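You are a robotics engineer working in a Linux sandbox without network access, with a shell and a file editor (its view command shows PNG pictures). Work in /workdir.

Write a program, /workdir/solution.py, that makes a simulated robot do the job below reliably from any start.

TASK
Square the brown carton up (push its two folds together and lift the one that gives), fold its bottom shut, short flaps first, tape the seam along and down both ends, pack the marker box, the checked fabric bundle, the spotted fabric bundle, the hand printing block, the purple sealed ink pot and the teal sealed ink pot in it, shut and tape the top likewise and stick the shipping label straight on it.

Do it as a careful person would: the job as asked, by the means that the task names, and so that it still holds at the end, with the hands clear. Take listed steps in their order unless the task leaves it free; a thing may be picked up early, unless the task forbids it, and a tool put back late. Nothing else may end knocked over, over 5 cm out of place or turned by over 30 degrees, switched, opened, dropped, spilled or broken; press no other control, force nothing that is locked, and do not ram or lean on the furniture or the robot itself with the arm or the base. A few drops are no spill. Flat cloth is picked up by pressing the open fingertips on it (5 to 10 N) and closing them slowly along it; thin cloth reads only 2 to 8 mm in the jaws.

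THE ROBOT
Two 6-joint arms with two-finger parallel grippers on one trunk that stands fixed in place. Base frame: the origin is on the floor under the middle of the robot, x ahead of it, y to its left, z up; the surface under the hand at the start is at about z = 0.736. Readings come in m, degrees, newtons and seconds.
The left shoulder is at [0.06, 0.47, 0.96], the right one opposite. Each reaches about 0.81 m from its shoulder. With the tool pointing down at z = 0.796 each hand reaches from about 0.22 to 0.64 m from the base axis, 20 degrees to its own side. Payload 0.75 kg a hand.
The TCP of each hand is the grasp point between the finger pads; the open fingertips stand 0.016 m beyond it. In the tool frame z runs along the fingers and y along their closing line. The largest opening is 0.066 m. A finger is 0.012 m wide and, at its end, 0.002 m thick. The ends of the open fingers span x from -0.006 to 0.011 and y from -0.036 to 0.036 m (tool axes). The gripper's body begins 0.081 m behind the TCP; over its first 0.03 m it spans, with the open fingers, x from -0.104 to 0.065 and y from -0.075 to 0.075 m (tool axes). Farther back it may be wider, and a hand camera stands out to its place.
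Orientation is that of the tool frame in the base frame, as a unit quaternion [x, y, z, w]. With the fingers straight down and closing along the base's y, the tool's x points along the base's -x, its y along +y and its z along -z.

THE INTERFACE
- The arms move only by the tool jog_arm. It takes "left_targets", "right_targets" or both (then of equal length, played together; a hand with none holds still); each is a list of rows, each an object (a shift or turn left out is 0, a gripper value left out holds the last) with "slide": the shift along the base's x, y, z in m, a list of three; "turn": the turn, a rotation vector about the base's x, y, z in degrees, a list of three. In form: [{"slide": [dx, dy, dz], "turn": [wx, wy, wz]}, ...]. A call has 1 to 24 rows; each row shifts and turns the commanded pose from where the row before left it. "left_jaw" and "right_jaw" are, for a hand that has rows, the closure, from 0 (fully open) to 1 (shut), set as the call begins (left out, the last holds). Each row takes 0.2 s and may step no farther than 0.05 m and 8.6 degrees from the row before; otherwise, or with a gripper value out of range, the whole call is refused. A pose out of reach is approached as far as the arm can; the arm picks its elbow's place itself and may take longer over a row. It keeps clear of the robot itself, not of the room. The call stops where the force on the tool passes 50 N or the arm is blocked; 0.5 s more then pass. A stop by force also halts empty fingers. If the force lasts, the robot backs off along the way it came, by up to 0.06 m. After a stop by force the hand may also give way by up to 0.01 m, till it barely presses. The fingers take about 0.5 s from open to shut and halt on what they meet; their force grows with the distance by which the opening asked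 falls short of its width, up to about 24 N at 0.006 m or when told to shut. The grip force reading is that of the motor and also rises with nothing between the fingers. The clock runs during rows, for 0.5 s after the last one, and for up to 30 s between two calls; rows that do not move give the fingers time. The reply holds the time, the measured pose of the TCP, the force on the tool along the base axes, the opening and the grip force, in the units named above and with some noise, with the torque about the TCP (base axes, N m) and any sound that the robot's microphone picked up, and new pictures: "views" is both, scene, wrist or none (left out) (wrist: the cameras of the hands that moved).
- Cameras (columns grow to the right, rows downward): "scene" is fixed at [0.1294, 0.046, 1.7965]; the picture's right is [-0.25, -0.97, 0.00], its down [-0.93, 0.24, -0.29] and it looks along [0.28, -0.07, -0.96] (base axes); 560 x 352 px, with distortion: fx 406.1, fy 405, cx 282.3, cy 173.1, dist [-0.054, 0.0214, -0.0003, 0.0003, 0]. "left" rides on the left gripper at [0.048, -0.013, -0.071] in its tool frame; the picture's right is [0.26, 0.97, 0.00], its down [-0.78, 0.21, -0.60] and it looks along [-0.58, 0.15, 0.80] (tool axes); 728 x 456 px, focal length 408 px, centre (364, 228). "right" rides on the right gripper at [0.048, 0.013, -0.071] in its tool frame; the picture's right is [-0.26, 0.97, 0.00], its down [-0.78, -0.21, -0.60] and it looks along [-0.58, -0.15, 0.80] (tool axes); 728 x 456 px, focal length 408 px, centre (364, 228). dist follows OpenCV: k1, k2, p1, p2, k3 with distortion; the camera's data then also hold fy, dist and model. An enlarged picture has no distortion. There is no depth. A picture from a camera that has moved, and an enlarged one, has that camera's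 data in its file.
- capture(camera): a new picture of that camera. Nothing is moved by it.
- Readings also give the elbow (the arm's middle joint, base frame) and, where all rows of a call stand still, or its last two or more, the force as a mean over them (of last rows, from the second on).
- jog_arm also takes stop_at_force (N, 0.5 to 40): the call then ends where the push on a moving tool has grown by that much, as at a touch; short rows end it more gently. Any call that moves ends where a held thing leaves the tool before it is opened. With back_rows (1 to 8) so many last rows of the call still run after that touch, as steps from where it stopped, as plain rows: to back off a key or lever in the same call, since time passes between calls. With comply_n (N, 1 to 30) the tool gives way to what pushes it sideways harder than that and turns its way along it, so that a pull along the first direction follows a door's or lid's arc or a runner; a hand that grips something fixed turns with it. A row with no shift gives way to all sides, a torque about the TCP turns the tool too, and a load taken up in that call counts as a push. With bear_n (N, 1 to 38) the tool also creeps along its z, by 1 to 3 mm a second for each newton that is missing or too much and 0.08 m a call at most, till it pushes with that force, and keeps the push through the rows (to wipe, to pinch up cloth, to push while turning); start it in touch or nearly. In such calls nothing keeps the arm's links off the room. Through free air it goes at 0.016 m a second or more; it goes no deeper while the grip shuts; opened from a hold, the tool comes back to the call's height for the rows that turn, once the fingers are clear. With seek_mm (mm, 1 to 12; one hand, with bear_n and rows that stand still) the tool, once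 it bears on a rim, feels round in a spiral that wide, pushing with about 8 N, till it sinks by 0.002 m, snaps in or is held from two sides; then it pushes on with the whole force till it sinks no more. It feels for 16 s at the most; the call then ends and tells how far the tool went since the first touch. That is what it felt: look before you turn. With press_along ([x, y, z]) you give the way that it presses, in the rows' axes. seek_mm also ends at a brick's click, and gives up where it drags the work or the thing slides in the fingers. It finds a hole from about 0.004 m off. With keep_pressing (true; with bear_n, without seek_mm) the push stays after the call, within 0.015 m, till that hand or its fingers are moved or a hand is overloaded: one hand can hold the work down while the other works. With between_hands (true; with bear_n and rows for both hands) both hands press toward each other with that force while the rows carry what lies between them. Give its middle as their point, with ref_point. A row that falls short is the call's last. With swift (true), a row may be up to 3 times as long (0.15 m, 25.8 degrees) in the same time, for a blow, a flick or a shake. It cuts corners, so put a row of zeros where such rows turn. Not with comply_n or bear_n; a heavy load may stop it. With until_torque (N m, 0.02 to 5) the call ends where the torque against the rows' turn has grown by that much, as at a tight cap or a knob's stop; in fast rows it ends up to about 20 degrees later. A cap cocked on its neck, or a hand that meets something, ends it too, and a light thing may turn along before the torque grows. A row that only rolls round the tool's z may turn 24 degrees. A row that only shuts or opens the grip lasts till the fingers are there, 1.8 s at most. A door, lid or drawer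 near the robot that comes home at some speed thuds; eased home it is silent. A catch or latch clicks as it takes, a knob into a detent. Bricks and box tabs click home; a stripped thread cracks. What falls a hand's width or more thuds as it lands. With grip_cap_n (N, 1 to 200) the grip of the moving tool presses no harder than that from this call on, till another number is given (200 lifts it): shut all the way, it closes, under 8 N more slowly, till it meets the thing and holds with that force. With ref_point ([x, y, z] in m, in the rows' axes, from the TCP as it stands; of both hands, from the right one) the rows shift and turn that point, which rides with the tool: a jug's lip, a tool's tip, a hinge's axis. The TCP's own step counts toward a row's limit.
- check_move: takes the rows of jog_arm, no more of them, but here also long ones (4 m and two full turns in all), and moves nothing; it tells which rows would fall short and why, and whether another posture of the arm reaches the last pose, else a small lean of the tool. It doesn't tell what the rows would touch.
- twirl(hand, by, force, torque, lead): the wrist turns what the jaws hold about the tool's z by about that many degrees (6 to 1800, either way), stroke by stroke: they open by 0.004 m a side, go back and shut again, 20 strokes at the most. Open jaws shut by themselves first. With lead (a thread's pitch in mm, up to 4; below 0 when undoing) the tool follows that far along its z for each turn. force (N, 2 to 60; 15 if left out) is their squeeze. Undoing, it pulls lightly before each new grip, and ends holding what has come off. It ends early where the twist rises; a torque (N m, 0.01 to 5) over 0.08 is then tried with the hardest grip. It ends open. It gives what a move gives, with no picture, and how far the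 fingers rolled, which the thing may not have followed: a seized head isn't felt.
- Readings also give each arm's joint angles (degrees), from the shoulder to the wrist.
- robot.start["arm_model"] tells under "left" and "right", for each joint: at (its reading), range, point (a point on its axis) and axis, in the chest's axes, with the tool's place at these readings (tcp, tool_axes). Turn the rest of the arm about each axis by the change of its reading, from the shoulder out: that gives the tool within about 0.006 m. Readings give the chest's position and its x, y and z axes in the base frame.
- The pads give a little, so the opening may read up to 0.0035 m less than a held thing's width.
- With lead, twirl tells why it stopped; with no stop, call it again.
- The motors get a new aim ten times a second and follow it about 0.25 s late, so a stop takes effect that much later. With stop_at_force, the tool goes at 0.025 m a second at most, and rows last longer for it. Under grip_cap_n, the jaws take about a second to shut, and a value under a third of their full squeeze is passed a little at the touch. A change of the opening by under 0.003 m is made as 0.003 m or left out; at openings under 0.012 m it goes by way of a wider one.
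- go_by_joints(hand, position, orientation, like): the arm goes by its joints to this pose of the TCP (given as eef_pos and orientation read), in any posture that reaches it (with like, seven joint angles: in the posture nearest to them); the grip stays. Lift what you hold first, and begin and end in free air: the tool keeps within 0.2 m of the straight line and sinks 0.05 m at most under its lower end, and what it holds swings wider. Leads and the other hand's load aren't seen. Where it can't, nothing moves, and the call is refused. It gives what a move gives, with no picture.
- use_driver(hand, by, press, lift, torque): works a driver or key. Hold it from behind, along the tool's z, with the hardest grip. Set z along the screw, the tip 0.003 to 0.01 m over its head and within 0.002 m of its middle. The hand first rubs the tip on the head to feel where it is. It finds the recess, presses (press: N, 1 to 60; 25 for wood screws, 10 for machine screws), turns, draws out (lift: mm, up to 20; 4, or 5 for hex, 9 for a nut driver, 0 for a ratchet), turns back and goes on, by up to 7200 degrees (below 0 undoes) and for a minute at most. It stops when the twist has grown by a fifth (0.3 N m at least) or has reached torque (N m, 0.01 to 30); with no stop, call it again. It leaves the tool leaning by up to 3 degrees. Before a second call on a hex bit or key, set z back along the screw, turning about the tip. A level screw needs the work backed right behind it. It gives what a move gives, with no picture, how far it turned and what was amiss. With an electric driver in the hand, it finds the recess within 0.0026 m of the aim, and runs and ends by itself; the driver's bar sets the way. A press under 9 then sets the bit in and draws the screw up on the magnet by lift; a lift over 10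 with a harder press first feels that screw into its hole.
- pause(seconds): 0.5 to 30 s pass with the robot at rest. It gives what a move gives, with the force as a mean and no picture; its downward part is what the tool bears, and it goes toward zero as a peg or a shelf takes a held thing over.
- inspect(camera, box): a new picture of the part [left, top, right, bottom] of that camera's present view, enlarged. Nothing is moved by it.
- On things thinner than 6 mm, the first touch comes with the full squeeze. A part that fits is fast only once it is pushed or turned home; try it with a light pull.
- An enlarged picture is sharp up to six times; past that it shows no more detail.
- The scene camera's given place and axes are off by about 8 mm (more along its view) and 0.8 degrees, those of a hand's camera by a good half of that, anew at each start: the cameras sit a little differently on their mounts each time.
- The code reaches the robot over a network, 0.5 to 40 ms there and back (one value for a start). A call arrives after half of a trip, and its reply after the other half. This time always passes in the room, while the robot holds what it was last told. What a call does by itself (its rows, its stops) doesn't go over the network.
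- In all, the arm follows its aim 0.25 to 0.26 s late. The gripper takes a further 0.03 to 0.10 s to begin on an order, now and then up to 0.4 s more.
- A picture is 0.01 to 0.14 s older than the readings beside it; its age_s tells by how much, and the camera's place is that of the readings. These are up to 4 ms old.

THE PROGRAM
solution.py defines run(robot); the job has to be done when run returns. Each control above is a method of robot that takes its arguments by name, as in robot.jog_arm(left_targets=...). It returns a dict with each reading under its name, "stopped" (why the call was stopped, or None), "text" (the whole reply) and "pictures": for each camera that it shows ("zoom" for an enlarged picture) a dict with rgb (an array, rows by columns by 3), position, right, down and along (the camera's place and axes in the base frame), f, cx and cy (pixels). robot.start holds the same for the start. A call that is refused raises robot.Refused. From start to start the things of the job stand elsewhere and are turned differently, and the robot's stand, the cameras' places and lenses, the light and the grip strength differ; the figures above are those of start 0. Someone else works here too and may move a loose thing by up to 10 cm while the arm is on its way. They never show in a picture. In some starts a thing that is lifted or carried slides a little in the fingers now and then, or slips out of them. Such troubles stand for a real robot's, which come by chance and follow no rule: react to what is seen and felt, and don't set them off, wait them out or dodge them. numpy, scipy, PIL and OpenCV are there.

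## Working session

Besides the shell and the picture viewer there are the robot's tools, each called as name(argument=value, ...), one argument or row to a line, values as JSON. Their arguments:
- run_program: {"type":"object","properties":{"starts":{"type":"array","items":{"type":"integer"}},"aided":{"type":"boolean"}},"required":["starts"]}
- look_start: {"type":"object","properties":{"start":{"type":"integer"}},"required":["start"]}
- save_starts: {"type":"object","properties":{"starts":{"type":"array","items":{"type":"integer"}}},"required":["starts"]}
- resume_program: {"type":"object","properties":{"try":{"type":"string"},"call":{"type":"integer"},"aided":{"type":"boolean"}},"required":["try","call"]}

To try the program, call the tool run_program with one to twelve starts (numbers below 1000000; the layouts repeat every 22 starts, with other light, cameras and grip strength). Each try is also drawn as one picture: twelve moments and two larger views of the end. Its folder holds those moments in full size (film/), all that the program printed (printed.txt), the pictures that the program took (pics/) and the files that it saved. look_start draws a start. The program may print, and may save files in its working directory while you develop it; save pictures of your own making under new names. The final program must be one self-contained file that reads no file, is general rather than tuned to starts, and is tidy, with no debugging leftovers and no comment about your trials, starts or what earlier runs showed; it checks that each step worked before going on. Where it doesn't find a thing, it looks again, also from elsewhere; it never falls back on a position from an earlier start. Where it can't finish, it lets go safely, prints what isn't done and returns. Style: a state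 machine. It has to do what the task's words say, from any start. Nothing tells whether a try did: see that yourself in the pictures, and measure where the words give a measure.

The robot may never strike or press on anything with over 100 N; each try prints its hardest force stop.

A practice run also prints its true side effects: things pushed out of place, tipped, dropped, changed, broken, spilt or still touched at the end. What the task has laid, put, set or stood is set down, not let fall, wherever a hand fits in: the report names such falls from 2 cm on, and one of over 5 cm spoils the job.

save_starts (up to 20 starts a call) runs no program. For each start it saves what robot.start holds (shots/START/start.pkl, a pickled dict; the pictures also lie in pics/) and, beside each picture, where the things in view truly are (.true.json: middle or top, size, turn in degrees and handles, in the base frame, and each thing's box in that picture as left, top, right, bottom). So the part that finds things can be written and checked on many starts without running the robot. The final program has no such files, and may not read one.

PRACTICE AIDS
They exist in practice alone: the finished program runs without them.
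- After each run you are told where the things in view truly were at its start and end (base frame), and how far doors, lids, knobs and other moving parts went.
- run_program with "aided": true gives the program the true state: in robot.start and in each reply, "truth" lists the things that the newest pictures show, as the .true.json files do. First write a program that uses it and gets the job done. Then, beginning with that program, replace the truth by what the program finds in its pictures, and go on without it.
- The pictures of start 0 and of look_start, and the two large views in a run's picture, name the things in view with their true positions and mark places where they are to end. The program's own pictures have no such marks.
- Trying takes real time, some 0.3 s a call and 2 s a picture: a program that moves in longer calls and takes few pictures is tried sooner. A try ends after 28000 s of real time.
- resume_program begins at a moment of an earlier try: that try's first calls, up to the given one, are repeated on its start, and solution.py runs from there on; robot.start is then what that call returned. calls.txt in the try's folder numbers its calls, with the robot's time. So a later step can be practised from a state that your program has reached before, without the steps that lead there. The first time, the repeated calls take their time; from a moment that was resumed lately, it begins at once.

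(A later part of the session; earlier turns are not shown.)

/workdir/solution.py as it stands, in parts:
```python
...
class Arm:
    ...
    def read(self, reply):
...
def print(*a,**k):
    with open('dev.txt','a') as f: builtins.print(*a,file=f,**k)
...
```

```bash
cd /workdir; sed -n 441,880p src/60_job.py
```

```text
            return Carton(placed(x, y, self.table, yaw), corner, False)

        def lying_down(x, y, yaw, corner):
            return Carton(lying(x, y, self.table, yaw, max(corner, 2)), max(corner, 2), False)

        def merit(carton):
            return np.vdot(evidence, outline(view, carton.pieces()))

        def fitted(shape):
            guesses = itertools.product(*(spot[:2, None] + np.arange(-0.05, 0.04, 0.02)), range(-24, 25, 12), range(10, 101, 18))
            for guess in sorted(guesses, key=lambda guess: -merit(shape(*guess)))[:3]:
                yield shape(*fit([view], CARD, lambda *numbers: shape(*numbers).pieces(), guess, (0.012, 0.012, 6, 8)))

        self.carton = max(*fitted(lying_down), *fitted(standing), key=merit)
        self.check_carton(view, self.carton.pieces())
        if self.carton.pose.R[2, 2] < 0.5:
            return self.line_up
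        self.end_stage()
        return self.brace

    @staticmethod
    def check_pinch(arm):
        if not 0.0012 < arm.opening < 0.008:
            raise Trouble(f"the {arm.name} hand does not hold the flap")

    # ---- folding the flaps

    def bend(self, stroke, folds, brace=None):
        """Fold a flap with the force that its crease takes, while the other hand braces the carton against it."""
        arm, rest = stroke.arm, self.creased[stroke.flap.index] / 2
        for fold in folds:
            outward, force = stroke.flap.outward(fold), stroke.force(fold - rest) * self.crease_strength
            arm.push_point, arm.push = TIP + stroke.aside * Y, -force * outward
            goals, ways = {arm: stroke.pose(fold)}, {arm: -outward}
            if brace:
                brace.push_point, brace.push = brace.goal.local(stroke.point(fold)), force * level(outward)
                goals[brace], ways[brace] = brace.goal, level(outward)
            self.rig.move(goals, speed=0.04)
            if any(norm(hand.goal.p - hand.pose.p) > 0.018 for hand in goals):
                raise Trouble("the flap does not give")
            self.creased[stroke.flap.index] = max(fold, 2 * rest)
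            lack = sum(hand.lag() @ way for hand, way in ways.items()) / sum((hand.give(way) for hand, way in ways.items()), 0.001)
            self.crease_strength = np.clip(self.crease_strength + 0.6 * lack / stroke.force(max(fold, 20)), 0.55, 1.7)

    @property
    def sprung(self):
        """The flaps' folds when no hand holds them; a long flap that leans in traps the short ones."""
        folds = self.creased / 2
        return (85, 85, *folds[BACK:]) if folds[BACK] > 15 else folds

    def press_lid(self, arm):
        """Bear down on the shut flaps."""
        arm.relax(-BEARING * UP)
        self.rig.hold(*self.rig.arms, rows=2)
        if abs(arm.lag()[2]) > 0.009:
            raise Trouble(f"the {arm.name} hand does not rest on the shut flaps")

    def brace(self):
        """Hold the standing carton by its back flap, and draw it to its place if it has strayed."""
        rig, right = self.rig, self.right
        site = self.standing_sites[1] if self.carton.upright else placed(self.standing_sites[0].p[0], FOLDING_Y, self.table, -4)
        self.see_carton(self.sprung, sheared=not self.carton.upright)
        if self.carton.upright and ease(posture(-1, self.carton.back_pinch(0))) < -12:
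            self.slide_carton(site, self.sprung)
        pinch = self.carton.back_pinch(0)
        over = pinch.moved(self.carton.pose.R @ vec(0, -0.035, 0.06))
        rig.swing({right: posture(-1, over.moved(self.carton.pose.R @ vec(-0.03, -0.065, 0.01)))}, jaws={right: 0.046})
        rig.move({right: over}, speed=0.08)
        rig.settle(right, within=0.002)
        self.confirm_carton(self.sprung)
        rig.move({right: pinch}, speed=0.06)
        rig.grip({right: SHUT})
        self.check_pinch(right)
        placed_well = Carton(site, 90, self.carton.upright).sheared(self.carton.corner)
        if not self.stands_at(placed_well.pose, 0.022, 6):
            self.carton = placed_well
            rig.move({right: [pinch.moved(0.003 * UP), self.carton.back_pinch(0).moved(0.003 * UP), self.carton.back_pinch(0)]}, speed=0.04)
            rig.settle(right, within=0.003)
            self.see_carton(self.sprung, sheared=not self.carton.upright)
        if self.carton.upright and self.goods:
            return self.let_go
        return self.fold_left if self.carton.square else self.crease_walls

    @property
    def left_stroke(self):
        flap = self.carton.flaps[LEFT]
        return Stroke(self.left, flap, 0.05, HALF_WIDE - 0.016, pitched(flap.inward, STRADDLE), -0.019)

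    def fold_left(self):
        """Shut the left flap with the front finger, from so near the back wall that the push does not shear the tube.
        The jaws then stand astride the back flap, and pinch it."""
        rig, left, right = self.rig, self.left, self.right
        self.carton = self.carton.sheared(90)
        stroke = self.left_stroke
        rig.swing({left: posture(1, stroke.pose(0, 0.04).moved(0.08 * UP), -1)}, jaws={left: -2 * stroke.aside})
        rig.move({left: stroke.pose(0, 0.04)}, speed=0.08)
        rig.settle(left)
        rig.move({left: stroke.pose(0)}, speed=0.05)
        self.bend(stroke, (5, 15, 30, 45, 60, 75), right)
        right.relax()
        left.push = left.push * 0.6
        rig.move({left: stroke.pose(90), right: right.goal}, speed=0.04)
        rig.settle(left, within=0.002, gain=0.5)
        rig.grip({left: SHUT})
        self.check_pinch(left)
        left.relax()
        rig.grip({left: SHUT, right: 0.046})
        rig.move({right: [right.goal.moved(self.carton.pose.R @ shift) for shift in (vec(0, -0.035, 0.06), vec(-0.03, -0.1, 0.07))]}, speed=0.08)
        rig.park(right)
        self.see_carton((80, *self.sprung[RIGHT:]), sheared=True)
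        if not self.carton.square:
            self.creased[LEFT] = 0
            raise Trouble("the carton has gone out of square")
        return self.fold_right

    def fold_right(self):
        """Shut the right flap, and lever the back flap over both short ones so that it holds them down."""
        rig, left, right, axes = self.rig, self.left, self.right, self.carton.pose.R
        stroke = Stroke(right, self.carton.flaps[RIGHT], 0.06, 0.02, axes @ pitched(Y, 64))
        rig.swing({right: posture(-1, stroke.pose(0, 0.02).moved(0.07 * UP))}, jaws={right: SHUT})
        rig.move({right: [stroke.pose(0, 0.02), stroke.pose(0, 0.003)]}, speed=0.08)
        self.bend(stroke, (15, 30, 45, 60, 75, 88), left)
        if right.lag()[2] < -0.003:  # The flap has caught on the back wall; drawing it outward squares the tube.
            rig.move({right: stroke._replace(radius=0.05).pose(90)}, speed=0.02)
        left.relax()
        back = self.carton.flaps[BACK]
        left.push_point, left.push, pinch = left.goal.local(back.hinge), -6 * UP, left.goal
        for fold, torque in ((20, 0.5), (LEVERED, 0.6)):
            left.twist = torque * back.axis
            rig.move({left: pinch.swung(back.hinge, back.axis, fold)}, speed=0.04)
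        self.creased[BACK], self.levered = LEVERED, True
        self.check_pinch(left)
        right.relax()
        rig.move({right: [right.goal.moved(axes @ shift) for shift in (vec(0, -0.02, 0.025), vec(-0.01, -0.08, 0.04), vec(-0.01, -0.08, 0.11))]}, speed=0.08)
        return self.carry_over

    def carry_over(self):
        """Carry the carton by its long flaps to where the tape gun can get round it."""
        rig, left, right = self.rig, self.left, self.right
        self.see_carton((88, 88, LEVERED, 0))
        site, pinch = self.taping_sites[self.carton.upright], self.carton.pinch(-1)
        rig.move({right: pinch.moved(0.06 * UP)}, jaws={right: 0.036})
        rig.move({right: pinch}, speed=0.06)
        rig.grip({right: SHUT})
        self.check_pinch(right)
        start = self.carton.pose
        site = site.moved((start.p[2] - site.p[2]) * UP)
        way = [start.toward(site, done).moved(0.008 * UP) for done in np.linspace(0, 1, 7)] + [site]
        left.relax()
        rig.move({arm: [pose.then(start.inverse().then(arm.goal)) for pose in way] for arm in rig.arms}, speed=0.05)
        left.relax(-6 * UP)
        rig.hold(left)
        self.check_pinch(left)
        rig.grip({right: 0.036})
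        rig.move({right: [right.goal.moved(0.055 * UP), right.goal.moved(site.R @ vec(-0.04, 0, 0.055))]}, speed=0.08)
        self.carton = self.carton._replace(pose=site)
        self.see_carton((88, 88, LEVERED, 0))
        return self.fold_front

    def fold_front(self):
        """Crease the front flap with one finger opposite the left hand, so that the push does not turn the carton.
        Then shut it where the left hand keeps its room; the other finger now backs the front wall."""
        rig, left, right = self.rig, self.left, self.right
        stroke = Stroke(right, self.carton.flaps[FRONT], 0.055, 0.045, self.carton.pose.R @ rot(Y, -20) @ pitched(Y, 30), -WIDE / 2)
        nearer = stroke._replace(along=-0.04)
        rig.move({right: [stroke.pose(0, 0.03).moved(0.04 * UP), stroke.pose(0, 0.02), stroke.pose(0, 0.002)]}, speed=0.1, jaws={right: WIDE})
        self.bend(stroke, range(15, 91, 15), left)
        left.relax(-6 * UP)
        right.relax()
        rig.move({left: [left.goal] * 4, right: [stroke.pose(70), stroke.pose(50), stroke.pose(35, 0.006), nearer.pose(35, 0.006)]}, speed=0.07)
        self.bend(nearer, (45, 60, 75, 90), left)
        self.press_lid(right)
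        return self.fold_back

    def release_back_flap(self):
        """Ease the levered flap back first; it would jam in open jaws that stand askew to it."""
        rig, left, back = self.rig, self.left, self.carton.flaps[BACK]
        self.levered = False
        left.relax()
        rig.move({left: left.goal.swung(back.hinge, back.axis, self.sprung[BACK] - LEVERED)}, speed=0.05)
        rig.grip({left: 0.036})
        rig.move({left: [left.goal.moved(self.carton.pose.R @ vec(-0.012, 0.075, height)) for height in (0.04, 0.07)]}, speed=0.08)

    @property
    def back_stroke(self):
        return Stroke(self.left, self.carton.flaps[BACK], 0.066, -0.05, self.carton.pose.R @ pitched(-Y, 35), 0.019)

    def fold_back(self):
        """Let the back flap go, shut it from outside and hold both long flaps down with the left hand."""
        rig, left, right = self.rig, self.left, self.right
        self.release_back_flap()
        self.see_carton((90, 90, self.sprung[BACK], 90))
        axes, stroke = self.carton.pose.R, self.back_stroke
        rig.swing({left: posture(1, stroke.pose(15, 0.01).moved(axes @ vec(0, 0.16, 0.06)))}, speed=0.1)
        rig.move({left: [stroke.pose(15, 0.01).moved(axes @ vec(0, 0.05, 0.05)), stroke.pose(15, 0.01)]}, speed=0.08)
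        self.bend(stroke, (45, 60, 75, 90))
        left.push_point = TIP
        right.relax()
        self.press_lid(left)
        rig.move({right: right.goal.moved(axes @ vec(-0.03, -0.05, 0.08))})
        rig.park(right)
        self.see_carton(SHUT_FLAPS)
        if not self.stands_for_taping():
            raise Trouble("the carton has strayed from its place")
        self.lid_held = True
        return self.take_gun

    def review_flaps(self):
        """Begin again at the last point where the flaps could be left to themselves."""
        site = self.taping_sites[self.carton.upright]
        self.put_down_gun()
        if self.lid_held and self.mishaps < 3:
            self.withdraw(self.right)
            self.press_lid(self.left)
            self.see_carton(SHUT_FLAPS)
            if self.stands_for_taping():
                return self.take_gun
        self.withdraw(*self.rig.arms)
        if self.rips["far end"] and self.gun_dropped:
            return self.tidy_gun
        if self.rips.pop("far end", 0):
            return self.check_tape
        if not self.creased[BACK]:
            return self.brace
        stuck_down = self.rips["near half"] > 2
        self.slide_carton(site, SHUT_FLAPS if stuck_down else self.sprung)
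        return self.steady_lid if stuck_down else self.retake_back_flap

    def retake_back_flap(self):
        rig, left, right, axes = self.rig, self.left, self.right, self.carton.pose.R
        back, upright = self.carton.flaps[BACK], self.left_stroke.pose(90)
        pinch = upright.swung(back.hinge, back.axis, self.sprung[BACK])
        before = pinch.moved(-0.07 * pinch.R[:, 2])
        rig.swing({left: posture(1, before.moved(0.05 * UP), -1)}, jaws={left: 0.03})
        rig.move({left: before}, speed=0.08)
        rig.settle(left)
        rig.move({left: pinch}, speed=0.05)
        rig.grip({left: SHUT})
        self.check_pinch(left)
        left.push_point, left.push = left.goal.local(back.hinge), -6 * UP
        rig.move({left: upright.swung(back.hinge, back.axis, LEVERED)}, speed=0.04)
        self.levered = True
        rig.swing({right: posture(-1, self.carton.pinch(-1).moved(axes @ vec(-0.04, 0, 0.055)))})
        return self.fold_front

    def steady_lid(self):
        """Hold flaps down again that are taped already."""
        rig, left, pose = self.rig, self.left, self.back_stroke.pose(90)
        rig.swing({left: posture(1, pose.moved(self.carton.pose.R @ vec(0, 0.05, 0.08)))}, jaws={left: 0.036})
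        rig.move({left: [pose.moved(0.02 * UP), pose]}, speed=0.04)
        left.push_point = TIP
        self.press_lid(left)
        self.lid_held = True
        return self.take_gun

    # ---- taping

    def take_gun(self):
        self.pick_up_gun()
        return self.tape_near_end

    def tidy_gun(self):
        """Put a gun back that has slipped from the fingers when the seam was taped."""
        self.pick_up_gun()
        self.put_down_gun()
        return self.review_flaps

    def room_at_gun(self, hand):
        """How far the right hand keeps from the carton and from the label feeder."""
        return min(clearance(hand.points([RAIL, -HAND * UP]), [np.vstack(self.carton.pieces(SHUT_FLAPS))]) - 0.075,
                   clearance(hand.points(hand_points(0.045)), map(self.label.pose.points, FEEDER)))

    def gun_grip(self):
        """The hand's easiest pose on the handle, the way that its wrist bends there, and its merit."""
        grip = self.gun.pose.then(GUN_GRIP)

        def option(turn, bend):
            hand = grip.swung(grip.p, UP, turn)
            postures = [posture(-1, hand.moved(height * UP), bend) for height in (0, 0.05)]
            comfort = min(min(ease(q), 110 - abs(q[3] - 30)) for q in postures)
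            return hand, bend, min(6, 400 * self.room_at_gun(hand), comfort) - 0.3 * abs(turn)

        return max((option(turn, bend) for turn in range(-12, 13, 2) for bend in (1, -1)), key=lambda option: option[2])

    def find_gun(self):
        """If the gun has fallen so that the hand cannot take it as usual, it is first laid right."""
        gun, right = self.gun, self.right
        self.find(gun, right, GUN_HEIGHT)
        if gun.pose.R[2, 1] > 0.5:
            self.tip_gun()
            self.find(gun, right, GUN_HEIGHT)
        if gun.pose.R[2, 2] < -0.5 or gun.lies is GUN_LIES and gun.pose.R[2, 2] > 0.5 and self.gun_grip()[2] < -18:
            self.swing_gun_round()
            self.find(gun, right, GUN_HEIGHT)
        if gun.pose.R[2, 2] < 0.5:
            raise Trouble("the tape gun does not lie on its side")

    def tip_gun(self):
        """Take a gun that stands upright by its roll, and tip it onto its side; pushed, it would only slide."""
        rig, right = self.rig, self.right
        hub, ahead = self.gun.pose.at(*self.gun.patch_at), heading(self.gun.pose.yaw)

        def way(sense, lean, turn):
            axes = pitched(sense * ahead, lean)
            grip = tip_at(hub - 0.036 * axes[:, 2], axes)
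            poses = grip.moved(-0.045 * axes[:, 2]), grip, grip.swung(hub, ahead, -50).swung(hub, UP, turn)
            postures = [posture(-1, pose) for pose in poses]
            comfort = min(*map(ease, postures), 170 - np.ptp(postures, axis=0).max())
            return *poses, min(6, 400 * min(map(self.room_at_gun, poses)), comfort) - 0.1 * abs(turn)

        options = itertools.product((1, -1), range(-30, 61, 15), range(-45, 46, 15))
        near, grip, tipped, _ = max(itertools.starmap(way, options), key=lambda option: option[3])
        rig.swing({right: raised(-1, posture(-1, near), 0.12)}, jaws={right: WIDE})
        rig.swing({right: posture(-1, near)})
        rig.settle(right)
        rig.move({right: grip}, speed=0.015)
        rig.grip({right: SHUT})
        rig.move({right: tipped}, speed=0.04)
        self.withdraw(right)

    def swing_gun_round(self):
        """Take the gun by the end of its handle, so loosely that it hangs when lifted; turn it, and lay it where it lay."""
        rig, right, gun = self.rig, self.right, self.gun.pose
        home = tool_pose(-1, self.gun_rest).moved(-0.05 * UP).then(GUN_GRIP.inverse())

        def taking(lean, turn):
            axes = pitched(heading(gun.yaw + turn), lean) @ rot(UP, 180 * (gun.R[2, 2] < 0))
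            return tip_at(level(gun.at(*GUN_TAIL) + 0.022 * axes[:, 2]) + (right.table + 0.006) * UP, axes)

        def laying(slope, lean):
            return home.then(Pose(rot(Y, slope) @ GUN_TAIL - 0.006 * UP, pitched(X, lean)))

        grip = max((taking(lean, turn) for turn in (0, 5, -5, 10, -10) for lean in (0, 15, -15, 30, -30)),
                   key=lambda pose: min(ease(posture(-1, pose)), -2))
        rig.swing({right: raised(-1, posture(-1, grip), 0.25)}, jaws={right: 0.06})
        rig.swing({right: posture(-1, grip.moved(0.07 * UP))})
        rig.settle(right)
        across = heading(gun.yaw + 90)
        grip = grip.moved(self.confirm(gun_from_near(gun), rig.look(right), 0.04) @ across * across)
        rig.move({right: [grip.moved(0.055 * UP), grip]}, speed=0.015)
        self.grip_gently(right, HANDLE, 10)
        self.check_gun()
        self.rise(right, 0.3)
        rig.swing({right: posture(-1, laying(0, 0).moved(0.3 * UP))}, speed=0.1)
        self.check_gun()
        rig.move({right: [laying(slope, 0.6 * slope) for slope in (85, 70, 55, 40, 25, 10, 0)]}, speed=0.06)
        rig.grip({right: 0.05}, grip_cap_n=200)
        self.withdraw(right)

    def pick_up_gun(self):
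        rig, right = self.rig, self.right
        self.gun_dropped = False
        self.find_gun()
        grip, bend, _ = self.gun_grip()
        over = posture(-1, grip.moved(0.05 * UP), bend)
        rig.swing({right: raised(-1, over, 0.15)}, jaws={right: 0.045})
        rig.swing({right: over})
        rig.settle(right)
        self.confirm(gun_from_near(self.gun.pose), rig.look(right), 0.017)
        rig.move({right: grip.moved(0.022 * UP)}, speed=0.05)
        rig.move({right: grip}, speed=0.012)
        rig.grip({right: SHUT})
        self.check_gun()
        if self.gun_rest is None:
            self.gun_rest = over
        rig.move({right: grip.moved(0.05 * UP)}, speed=0.05)
        if rig.look(right).painted("red").mean() < 0.15:  # Held deep enough, the handle fills much of the picture.
            rig.move({right: grip.moved(0.03 * UP)}, speed=0.015)
            raise Trouble("the tape gun slides in the fingers")
        self.gun_in_hand = gun_held()
        rig.swing({right: raised(-1, over, 0.2, LOADED_REACH)}, speed=0.12)

    def see_gun_in_hand(self):
        """Show the gun to the left hand. A roller that is pressed on askew twists the gun out of the fingers."""
        rig, right = self.rig, self.right
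        rig.swing({right: posture(-1, self.gun_hand(-0.17, 0.025, 0).moved(0.03 * self.carton.pose.R[:, 0]))}, speed=0.1)
        self.check_gun()

        def tape(*slip):
            return [right.pose.then(gun_held(*slip)).points(piece) for piece in GUN_TAPE]

        slip = fit([rig.look(self.left)], ("tape",), tape, (0, 0, 0), (4, 0.004, 0.008), stiffness=30, doubt=0.1)
        self.gun_in_hand = gun_held(*slip)

    def check_gun(self):
        if abs(self.right.opening - HANDLE) > 0.004:
            raise Trouble("the tape gun is not held by its handle")

    def gun_hand(self, *station):
        return self.carton.lid.then(gun_taping(*station)).then(self.gun_in_hand.inverse())

    def move_gun(self, *stations, push=(0, 0, 0), speed=0.05):
        """While the gun presses on an end, the left hand bears against it, or the carton would slide."""
        left, right = self.left, self.right
        right.push_point, right.push = self.gun_in_hand.p, self.carton.pose.R @ vec(*push)
        left.push = -BEARING * UP - 0.6 * level(right.push) - 0.6 * abs(push[1]) * UP
        self.rig.move({right: [self.gun_hand(*station) for station in stations], left: [left.goal] * len(stations)}, speed=speed)

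    def lay_tape(self, stretch, start, end, toward, force):
        """Set the roller on the carton and roll it to another station, listening for the tape to run off.
        On a wall the gun yields in the fingers; if the tape is silent there, the gun is pressed harder and harder."""
        rig, right = self.rig, self.right
        way, rips, snug = vec(0, *np.subtract(end, start)[:2]), [], right.opening
        last = round(norm(way) / 0.01)

        def roll(y, z, lean, **options):
            sunk = 10 * max(right.opening - snug, 0) * sin(lean)  # The roller sinks as the handle pries the fingers apart.
            self.move_gun((y, z + sunk, lean), **options)

        for index, station in enumerate(np.linspace(start, end, last + 1)):
            if index == 0 or right.lag() @ self.carton.pose.R @ unit(way) > 0.014:
                roll(*station - 0.009 * vec(*toward[1:], 0))
                rig.settle(right, within=0.002, gain=0.7)
            roll(*station, push=force * (toward + 0.2 * unit(way) * (index > 0)), speed=0.03)
            due = toward[1] and index in (0, last) and not any(rips[1:])
            while due and not rig.sounds["rip"] and force < 9 and right.opening < HANDLE + 0.002:
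                force += 1
                roll(*station, push=force * toward)
            rips.append(rig.sounds.pop("rip", 0))
            self.rips[stretch] += rips[-1]
            self.check_gun()
        if self.rips[stretch] < norm(way) / 0.035:
            raise Trouble(f"the tape did not run onto the {stretch}")

    def tape_near_end(self):
        self.see_gun_in_hand()
        self.rig.sounds.clear()
        wall = -HALF_LONG - BOARD - ROLLER
        self.move_gun((wall - 0.016, 0, -5))
        self.lay_tape("near end", (wall, -0.047, -5), (wall, -0.009, -5), Y, 5)
        self.move_gun((wall - 0.002, 0.02, -5))
        return self.tape_seam

    def tape_seam(self):
        """Tape half of the seam, which then holds the flaps, and the rest with the left hand out of the way."""
        rig, left, lid = self.rig, self.left, self.carton.lid
        self.lay_tape("near half", (-0.108, ROLLER, -7), (0.01, ROLLER, -7), -UP, 6)
        left.relax()
        self.lid_held = False
        aside = lid.then(touching(vec(0.058, 0.03, 0), UP, pitched(heading(-150), 42)))
```

```bash
cd /workdir; sed -n 881,1330p src/60_job.py
```

```text
        rig.move({left: left.goal.moved(0.01 * UP)}, speed=0.03)
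        rig.move({left: [left.goal.moved(lid.R @ vec(0.01, 0.05, 0.04)), aside.moved(0.015 * UP)]}, jaws={left: SHUT})
        rig.move({left: aside}, speed=0.04)
        self.press_lid(left)
        self.move_gun((0.01, 0.04, -7))
        self.flip_wrist(self.gun_hand(0.01, 0.04, 14))
        self.lay_tape("far half", (0.015, ROLLER, 14), (0.114, ROLLER, 14), -UP, 6)
        return self.tape_far_end

    def flip_wrist(self, goal):
        """Bend the right wrist the other way while the roller stays put; its joints cannot roll the whole seam."""
        right, roller = self.right, self.gun_in_hand.p
        start, end = right.goal_q, posture(-1, goal, -1)
        roll = (start[3] + start[5] + end[3] + end[5]) / 2
        bends = start[3:], (start[3], 8, roll - start[3]), (start[3], -8, roll - start[3]), (end[3], -8, roll - end[3]), end[3:]
        wrists = np.vstack([np.linspace(*bends[:2], 8), np.linspace(*bends[2:4], 20), np.linspace(*bends[3:], 8)])
        track = [np.r_[optimize.least_squares(lambda q: tool_pose(-1, np.r_[q, wrist]).at(*roller) - goal.at(*roller),
                                              start[:3]).x, wrist] for wrist in wrists]
        self.rig.play({right: track[:8]})
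        self.rig.go_by_joints(right, track[8])
        self.rig.play({right: track[8:]})
        self.rig.settle(right)

    def tape_far_end(self):
        """Roll down the end, and tip the blade into the tape. The more squarely the gun points at the wall, the harder
        it can press; but the wrist has to stay above the trunk."""
        wall = HALF_LONG + BOARD + ROLLER

        def station(z):
            def fits(lean):
                hand = self.gun_hand(wall + 0.009, z, lean)
                q = posture(-1, hand, -1)
                return hand.at(0, 0, -HAND)[2] > 0.95 and ease(q) > 0 and q[2] > 50

            return wall, z, max(filter(fits, range(55, 73)), default=55)

        start, end = station(-0.013 - 0.01 * (self.mishaps % 2)), station(-0.046)
        self.move_gun((0.11, 0.02, 14), (wall + 0.004, 0.02, 25), (wall + 0.004, 0, start[2] - 3))
        self.lay_tape("far end", start, end, -Y, 5)
        self.move_gun((wall, -0.043, 38), push=-2 * Y)
        self.move_gun((wall + 0.015, -0.044, 30), (wall + 0.015, 0.03, 25))
        self.move_gun((0.08, 0.1, 14), speed=0.1)
        return self.put_gun_back

    def put_gun_back(self):
        rig, left = self.rig, self.left
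        left.relax()
        rig.move({left: [left.goal.moved(0.01 * UP), left.goal.moved(self.carton.pose.R @ vec(0, 0.05, 0.08))]}, speed=0.08)
        rig.park(left)
        self.put_down_gun()
        return self.check_tape

    def put_down_gun(self):
        """If the right hand holds the gun, lift it clear of the carton and lay it where it lay."""
        rig, right, over = self.rig, self.right, self.gun_rest
        if self.gun_in_hand and not right.holds:
            self.gun_dropped, self.gun.lies = True, GUN_LIES
        elif self.gun_in_hand:
            right.relax()
            gun = self.carton.lid.inverse().then(right.goal).then(self.gun_in_hand)
            x, y, z = gun.p
            if math.hypot(x, y) < 0.2 and z < 0.05:
                y, lean = y + math.copysign(0.015, y) * (z < 0.005), min(-math.degrees(math.asin(gun.R[1, 0])), 25)
                rig.move({right: [self.gun_hand(y, height, lean) for height in (z, 0.05)]}, speed=0.05)
            rig.swing({right: raised(-1, over, 0.2, LOADED_REACH)}, speed=0.12)
            rig.swing({right: over}, speed=0.12)
            rig.settle(right)
            rig.move({right: right.goal.moved(-0.026 * UP)}, speed=0.04)
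            self.gun_in_hand = None
            rig.move({right: right.goal.moved(-0.019 * UP)}, speed=0.012)
            rig.grip({right: 0.045})
            rig.move({right: right.goal.moved(0.05 * UP)}, speed=0.08)
            rig.swing({right: raised(-1, over, 0.15)})
            rig.park(right)
        self.gun_in_hand = None

    def check_tape(self):
        """Look at the seam from above, and at both ends with the hands."""
        rig, view = self.rig, self.see_carton(SHUT_FLAPS)
        if tape_contrast(view, self.carton.lid, SEAM).min() < 0.05:
            raise Trouble("the tape does not cover the seam")
        rig.swing({arm: posture(arm.side, self.carton.before_end(arm.side)) for arm in rig.arms}, jaws=dict.fromkeys(rig.arms, WIDE))
        ends = [tape_contrast(rig.look(arm), self.carton.end(arm.side), (0.014, 0.03)) for arm in rig.arms]
        rig.park(*rig.arms)
        if np.min(ends) < 0.06:
            raise Trouble("the tape does not go down both ends")
        self.end_stage()
        return self.take_label if self.carton.upright else self.turn_straight

    # ---- turning the carton over

    def carry_between(self, hold, way, push, bend, folds=SHUT_FLAPS):
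        """Take the carton between the hands, as `hold` places them, through a list of frames and let it go."""
        rig, arms = self.rig, self.rig.arms

        def hands(pose, gap=0.0):
            return {arm: hold(arm.side, pose, gap) for arm in arms}

        rig.swing({arm: posture(arm.side, pose, bend) for arm, pose in hands(way[0].moved(0.11 * UP), 0.03).items()})
        self.confirm_carton(folds)
        rig.move(hands(way[0], 0.015), speed=0.1)
        rig.settle(*arms, within=0.002)
        rig.move(hands(way[0]), speed=0.02)
        for pose in way:
            for arm in arms:
                arm.push_point, arm.push = TIP, arm.side * pose.R @ push
            rig.move(hands(pose), speed=0.04)
        for arm in arms:
            arm.relax()
        rig.move(hands(way[-1], 0.02), speed=0.03)
        rig.move(hands(way[-1].moved(0.1 * UP), 0.03))
        rig.park(*arms)

    def slide_carton(self, site, folds=SHUT_FLAPS, slack=(0.01, 2.8)):
        """Unless the carton stands at a site, slide it there by two opposite edges."""
        self.see_carton(folds)
        if not self.stands_at(site, *slack):
            self.rig.grip(dict.fromkeys(self.rig.arms, WIDE))
            self.carry_between(self.carton.at_corners, [self.carton.pose.toward(site, done) for done in np.linspace(0, 1, 6)], -3 * heading(50), 1, folds)
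            self.carton = self.carton._replace(pose=site)
            self.see_carton(folds)

    def turn_straight(self):
        """Turn the carton on the table until its front faces the robot."""
        self.slide_carton(placed(self.standing_sites[0].p[0], -0.05, self.table, 8))
        if abs(self.carton.pose.yaw) > 25:
            raise Trouble("the carton has not turned")
        return self.lay_over

    def lay_over(self):
        """Lift the carton between two fingertips near its front, so that it swings onto its back, and lay it down."""
        ahead, height = 0.064, 0.124
        start = self.carton.pose.then(placed(-ahead, 0, height, 0))
        end = placed(0.42, -0.05, self.table + HALF_WIDE + BOARD + ahead, 0)
        top = start.toward(end, 0.7)
        self.rig.grip(dict.fromkeys(self.rig.arms, SHUT))
        self.carry_between(at_ends, [start, top.moved((self.table + 0.21 - top.p[2]) * UP), end], -4.5 * Y, -1)
        return self.see_which_way_up

    def see_which_way_up(self):
        """The carton's top shows the tape before it is turned, is plain while it lies, and open afterwards."""
        def box(x, y, yaw):
            return Carton(placed(x, y, self.table, yaw), 90, False)

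        spot = self.spot_carton(WALL + FLAP)[1]
        view = self.rig.overlook(spot, 0.23)
        seen = box(*fit([view], CARD, lambda *place: box(*place).pieces(SHUT_FLAPS), (*spot[:2], 0), (0.02, 0.02, 10)))
        lies = np.median(tape_contrast(view, seen.lid, SEAM)) < 0.05
        self.carton = seen._replace(upright=bool(lies or self.carton.upright))
        if lies:
            self.see_lying_carton(seen.pose.at(-FLAP / 2, 0, HALF_WIDE))
            return self.stand_up
        if not self.carton.upright:
            return self.turn_straight
        self.end_stage()
        return self.brace

    def review_box(self):
        self.withdraw(*self.rig.arms)
        return self.see_which_way_up

    # ---- packing

    def let_go(self):
        rig, right = self.rig, self.right
        rig.grip({right: 0.046})
        rig.move({right: [right.goal.moved(self.carton.pose.R @ shift) for shift in (vec(0, -0.035, 0.06), vec(-0.03, -0.1, 0.07))]}, speed=0.08)
        rig.park(right)
        self.see_carton()
        self.look_inside()
        return self.take_good

    def look_inside(self):
        """Look into the carton with the left hand; gives whether something has come into it since the last look."""
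        rig, left = self.rig, self.left
        rig.swing({left: SURVEY[4]}, jaws={left: WIDE})
        before, self.inside = self.inside, floor_plan(rig.look(left), self.carton.pose)
        rig.park(left)
        return before is not None and change_between(before, self.inside) > 0.15

    def best_grip(self, good, pose, grips):
        """Of some grips on a good at a pose, the hand's pose that is easiest and keeps clear, and its merit."""
        hand, carton = hand_points(good.gape), [np.vstack(self.carton.pieces())]

        def merit(grip):
            q, points = posture(1, grip), grip.points(hand)
            if ease(q) < -20:
                return -200
            room = min(self.room(points, good), clearance(points, carton) - 0.009, 0.004)
            return min(ease(q), 3) + 1500 * room - 25 * abs(grip.R[2, 1]) - 0.01 * abs(q[5] + 40)

        best = max((pose.then(placed(0, 0, 0, turn)).then(grip) for grip in grips for turn in range(0, 360, good.period)), key=merit)
        return best, merit(best)

    def square_grip(self, good):
        """The grip with which a good can be stowed, if the hand can take it so where it lies."""
        grip = self.best_grip(good, good.pose, good.square_grips)[0]
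        return grip if ease(posture(1, grip)) > -2 else None

    @property
    def above_pick(self):
        """Higher than the carton's flaps, and a little farther from them."""
        return lifted(1, self.pick.moved(0.1 * level(shoulder(1) - self.pick.p)), 0.235)

    def grip_good(self, grip):
        rig, left, good = self.rig, self.left, self.goods[0]
        self.pick, over = grip, grip.moved(0.045 * UP)
        rig.swing({left: posture(1, self.above_pick)}, jaws={left: good.gape - 0.007 * (self.mishaps % 2)})
        rig.move({left: over})
        rig.settle(left)
        closing = level(grip.R[:, 1])
        grip = grip.moved(0.7 * closing * (closing @ self.confirm(good, self.past_carton(rig.look(left)))))
        for height in (0.028, 0.014, 0):
            rig.move({left: grip.moved(height * UP)}, speed=0.04)
            if left.lag()[2] < -0.008:
                raise Trouble(f"the fingers do not get down beside the {good.name}")
        rig.settle(left, within=0.002, tries=1)
        self.grip_gently(left, good.width, good.squeeze)

    def grip_gently(self, arm, width, force):
        """A gentle grip is slow, and stalls while a fingertip brushes the table."""
        self.rig.grip({arm: SHUT}, grip_cap_n=force)
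        for _ in range(2):
            if arm.opening > width + 0.002:
                self.rig.move({arm: arm.goal.moved(0.002 * UP)}, speed=0.003)

    def take_good(self):
        rig, left, good = self.rig, self.left, self.goods[0]
        self.see_carton()
        if not self.stands_at(self.standing_sites[1], 0.03, 8):
            raise Trouble("the carton has strayed from its place")
        self.find(good, left)
        if self.carton.contains(good.pose.p):
            return self.next_good
        grip = self.square_grip(good)
        if not grip:
            return self.draw_good_near
        self.grip_good(grip)
        self.check_good()
        rig.move({left: grip.moved(0.045 * UP)}, speed=0.05)
        self.check_good()
        rig.move({left: self.above_pick}, speed=0.12)
        return self.stow_good

    def draw_good_near(self):
        """Take a good that lies too far off for a square grip any way at all, and slide it to a better place."""
        rig, left, good = self.rig, self.left, self.goods[0]
        grip, start = self.best_grip(good, good.pose, good.far_grips)[0], good.pose
        body = np.array(list(itertools.product(*np.linspace(good.low, good.high, 5).T)))
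        home = bearing(shoulder(1) - start.p)

        def hand(pose):
            return pose.then(start.inverse().then(grip))

        def merit(pose):
            swept = np.vstack([start.toward(pose, done).points(body) for done in (0.5, 1)])
            room = min(self.room(swept, good), clearance(swept, [np.vstack(self.carton.pieces())]), 0.008)
            return (self.best_grip(good, pose, [good.grip()])[1] + self.best_grip(good, pose, [start.inverse().then(grip)])[1]
                    + 1000 * room - 40 * norm(pose.p - start.p) - 0.02 * abs(wrap(pose.yaw - start.yaw)))

        shifts = [np.zeros(3)] + [length * heading(home + aside) for length in (0.025, 0.05, 0.08) for aside in (-50, 0, 50)]
        end = max((start.swung(start.p, UP, turn).moved(shift) for shift in shifts for turn in range(-45, 46, 15)), key=merit)
        self.grip_good(grip)
        rig.move({left: [hand(start.toward(end, done)).moved(0.002 * (done < 1) * UP) for done in (0, 0.33, 0.67, 1)]}, speed=0.04)
        self.withdraw(left)
        self.find(good, left)
        if not self.square_grip(good):
            raise Trouble(f"the {good.name} is still out of reach")
        return self.take_good

    def put_down_good(self):
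        """If the left hand holds a good, put it back where it lay."""
        rig, left = self.rig, self.left
        if left.holds and left.opening > 0.01 and self.pick:
            if norm(left.goal.p - self.pick.p) > 0.06:
                self.rise(left)
                rig.swing({left: posture(1, self.above_pick)}, speed=0.12)
                rig.move({left: self.pick.moved(0.045 * UP)}, speed=0.12)
            place, self.pick = self.pick, None
            self.over_carton &= left.opening < 0.01
            rig.move({left: place}, speed=0.03)

    def review_good(self):
        self.put_down_good()
        self.withdraw(*self.rig.arms)
        self.see_carton()
        if self.over_carton and self.look_inside():
            return self.next_good
        self.over_carton = False
        return self.take_good if self.stands_at(self.standing_sites[1], 0.022, 6) else self.brace

    def check_good(self):
        if abs(self.left.opening - self.goods[0].width + 0.002) > 0.006:
            raise Trouble(f"the {self.goods[0].name} is not in the hand")

    def stow_good(self):
        rig, left, good, carton = self.rig, self.left, self.goods[0], self.carton.pose
        hand = carton.then(good.stowed())
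        inward = carton.R @ (-0.25 * good.slot.p[1] * Y)
        entry = tip_at(carton.at(0, 0.025 - good.along, 0.23), carton.R @ pitched(-Y, good.lean + 12))
        self.over_carton = True
        rig.swing({left: posture(1, entry)}, speed=0.12)
        self.confirm_carton()
        self.check_good()
        rig.move({left: hand.moved(inward + 0.12 * UP)}, speed=0.06)
        rig.settle(left)
        for height in (0.09, 0.07, 0.05, 0.03, 0.01):
            rig.move({left: hand.moved(inward * min(1, height / 0.1) + height * UP)}, speed=0.05)
            if height > 0.02 and left.lag()[2] < -0.01:
                raise Trouble("the hand does not go into the carton")
        rig.move({left: hand.moved(-0.001 * UP)}, speed=0.02)
        rig.settle(left, within=0.002, tries=1)
        rig.grip({left: good.width + 0.009})
        rig.move({left: [hand.moved(inward * 0.5 + 0.05 * UP), hand.moved(inward + 0.12 * UP), entry]}, speed=0.07)
        rig.grip({left: SHUT}, grip_cap_n=good.squeeze)
        if left.opening > 0.01:
            raise Trouble(f"the {good.name} has come out again")
        rig.grip({left: WIDE}, grip_cap_n=200)
        if not self.look_inside():
            raise Trouble(f"the {good.name} is not in the carton")
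        return self.next_good

    def next_good(self):
        self.goods.pop(0)
        self.pick, self.over_carton = None, False
        self.end_stage()
        return self.take_good if self.goods else self.brace

    # ---- labelling

    def take_label(self):
        """Pinch the end of the label that stands out from the feeder, and peel it off."""
        rig, right = self.rig, self.right
        self.slide_carton(self.taping_sites[1], slack=(0.03, 8))
        self.find(self.label, right, LABEL_HEIGHT)
        label = self.label.pose

        def before(slant, bend):
            return posture(-1, label.then(label_grip(slant).moved(-0.035 * heading(slant))), bend)

        self.slant, bend = max(itertools.product(range(55, 81, 5), (1, -1)),
                               key=lambda way: min(ease(before(*way)), 0) + 0.4 * way[0] - way[1])
        grip, near = label.then(label_grip(self.slant)), before(self.slant, bend)
        rig.swing({right: raised(-1, near, 0.2)}, jaws={right: 0.026})
        rig.swing({right: near})
        rig.settle(right)
        self.confirm(self.label, rig.overlook(label.p, 0.14), 0.004)
        rig.move({right: grip}, speed=0.04)
        rig.settle(right, tries=1)
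        rig.grip({right: SHUT})
        rig.move({right: [grip.moved(label.R @ shift) for shift in (vec(-0.01, 0, 0.01), vec(-0.02, 0, 0.07))]}, speed=0.03)
        self.see_label_in_hand()
        rig.swing({right: raised(-1, right.goal_q, 0.19)}, speed=0.12)
        return self.lay_label

    def see_label_in_hand(self):
        """The hand's pose in the frame of the label that hangs from it."""
        grip = label_grip(self.slant)
        held = self.right.pose.then(grip.inverse())
        view = self.rig.overlook(held.p, 0.12)

        def pieces(x, y, yaw):
            return [held.then(placed(x, y, 0, yaw)).points(piece) for piece in hanging_label()]

        x, y, yaw = fit([view], self.label.colours, pieces, (0, 0, 0), (0.005, 0.005, 5), doubt=0.4)
        if share(view, self.label.colours, outline(view, pieces(x, y, yaw))) < 0.5 or math.hypot(x, y) > 0.014:
            raise Trouble("the label does not hang from the fingers")
        return grip if math.hypot(x, y) < 0.004 and abs(yaw) < 3 else placed(x, y, 0, yaw).inverse().then(grip)

    @property
    def label_place(self):
        """On the front flap, along the seam; farther from the robot where the wrist needs the room."""
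        place = self.carton.lid.then(placed(-0.0445, 0, 0, -90))
        lack = 0.185 - place.then(label_grip(self.slant)).at(0, 0, -HAND)[0]
        return place.moved(np.clip(lack / place.R[0, 0], 0, 0.05) * place.R[:, 0])

    def lay_label(self):
        """Let the hanging end of the label down on the carton, then the rest."""
        rig, right, place = self.rig, self.right, self.label_place
        way = [place.then(placed(*shift, 0)) for shift in ((0.013, 0.004, 0.07), (0.01, 0.004, 0.045), (0.001, 0.002, 0.025), (-0.003, 0.002, 0.011))]
        over = posture(-1, way[0].then(label_grip(self.slant)), -1)
        rig.swing({right: raised(-1, over, 0.14)}, speed=0.15)
        rig.swing({right: over}, speed=0.1)
        rig.settle(right)
        self.confirm_carton(SHUT_FLAPS)
        grip = self.see_label_in_hand()
        rig.move({right: way[0].then(grip)}, speed=0.03)
        rig.settle(right)
        self.label_laid = True
        rig.move({right: [pose.then(grip) for pose in way[1:]]}, speed=0.025)
        return self.press_label

    def press_label(self):
        """Hold the label down while the right hand slips out, and press it on all over."""
        rig, left, right, place = self.rig, self.left, self.right, self.label_place

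        def fingertips(along, height=0.0):
            return place.then(touching(vec(along, 0, height), UP, pitched(heading(-20), 43)))

        def press(along):
            left.relax()
            rig.move({left: left.goal.moved(0.012 * UP)}, speed=0.05)
            rig.move({left: fingertips(along, 0.012)}, speed=0.08)
            left.push_point, left.push = TIP, -8 * UP
            rig.move({left: fingertips(along)}, speed=0.02)

        rig.swing({left: raised(1, posture(1, fingertips(0.01)), 0.08)}, jaws={left: 0.03})
        press(0.01)
        if norm(right.goal.p - place.p) < 0.1:
            rig.move({right: right.goal.moved(0.003 * UP)}, speed=0.01, jaws={right: 0.01})
            rig.move({right: right.goal.moved(place.R @ vec(-0.012, -0.03, 0))}, speed=0.02)
            rig.move({right: right.goal.moved(place.R @ vec(0.02, -0.03, 0.12))}, speed=0.08)
        rig.park(right)
        for along in (0.047, 0.029, -0.01, -0.029, -0.047):
            press(along)
        self.withdraw(left)
        return self.check_label

    def check_label(self):
        self.see_carton(SHUT_FLAPS)
        lid = self.carton.lid
        labels = self.label.search(self.rig.overlook(lid.p, 0.16), lid.p[2], lid.p, 0.15)
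        if not any(abs(wrap(label.yaw - lid.yaw, 90)) < 6 and norm(label.p - self.label_place.p) < 0.03 for label in labels):
            raise Trouble("the label is not straight on the carton")
        self.end_stage()

    def review_label(self):
        right = self.right
        if self.label_laid:
            self.withdraw(self.left)
            return self.press_label
        if right.jaw == SHUT and self.mishaps % 2:
            self.rise(right, 0.3)
            self.see_carton(SHUT_FLAPS)
            return self.lay_label
        self.withdraw(*self.rig.arms)
        return self.take_label


def run(robot):
    Job(robot).run()
```

```bash
cd /workdir; cat src/*.py > solution.py; python3 -c "import ast,sys; ast.parse(open('solution.py').read()); import solution; print('ok')"; python3 -m pyflakes solution.py 2>&1 | head; grep -n -i "truth\|open(\|debug\|TODO\|trial" solution.py; md5sum solution.py
```

```text
ok
python3.13: No module named pyflakes
06883eb08b2b0131101b7fb361ec0cab  solution.py
```

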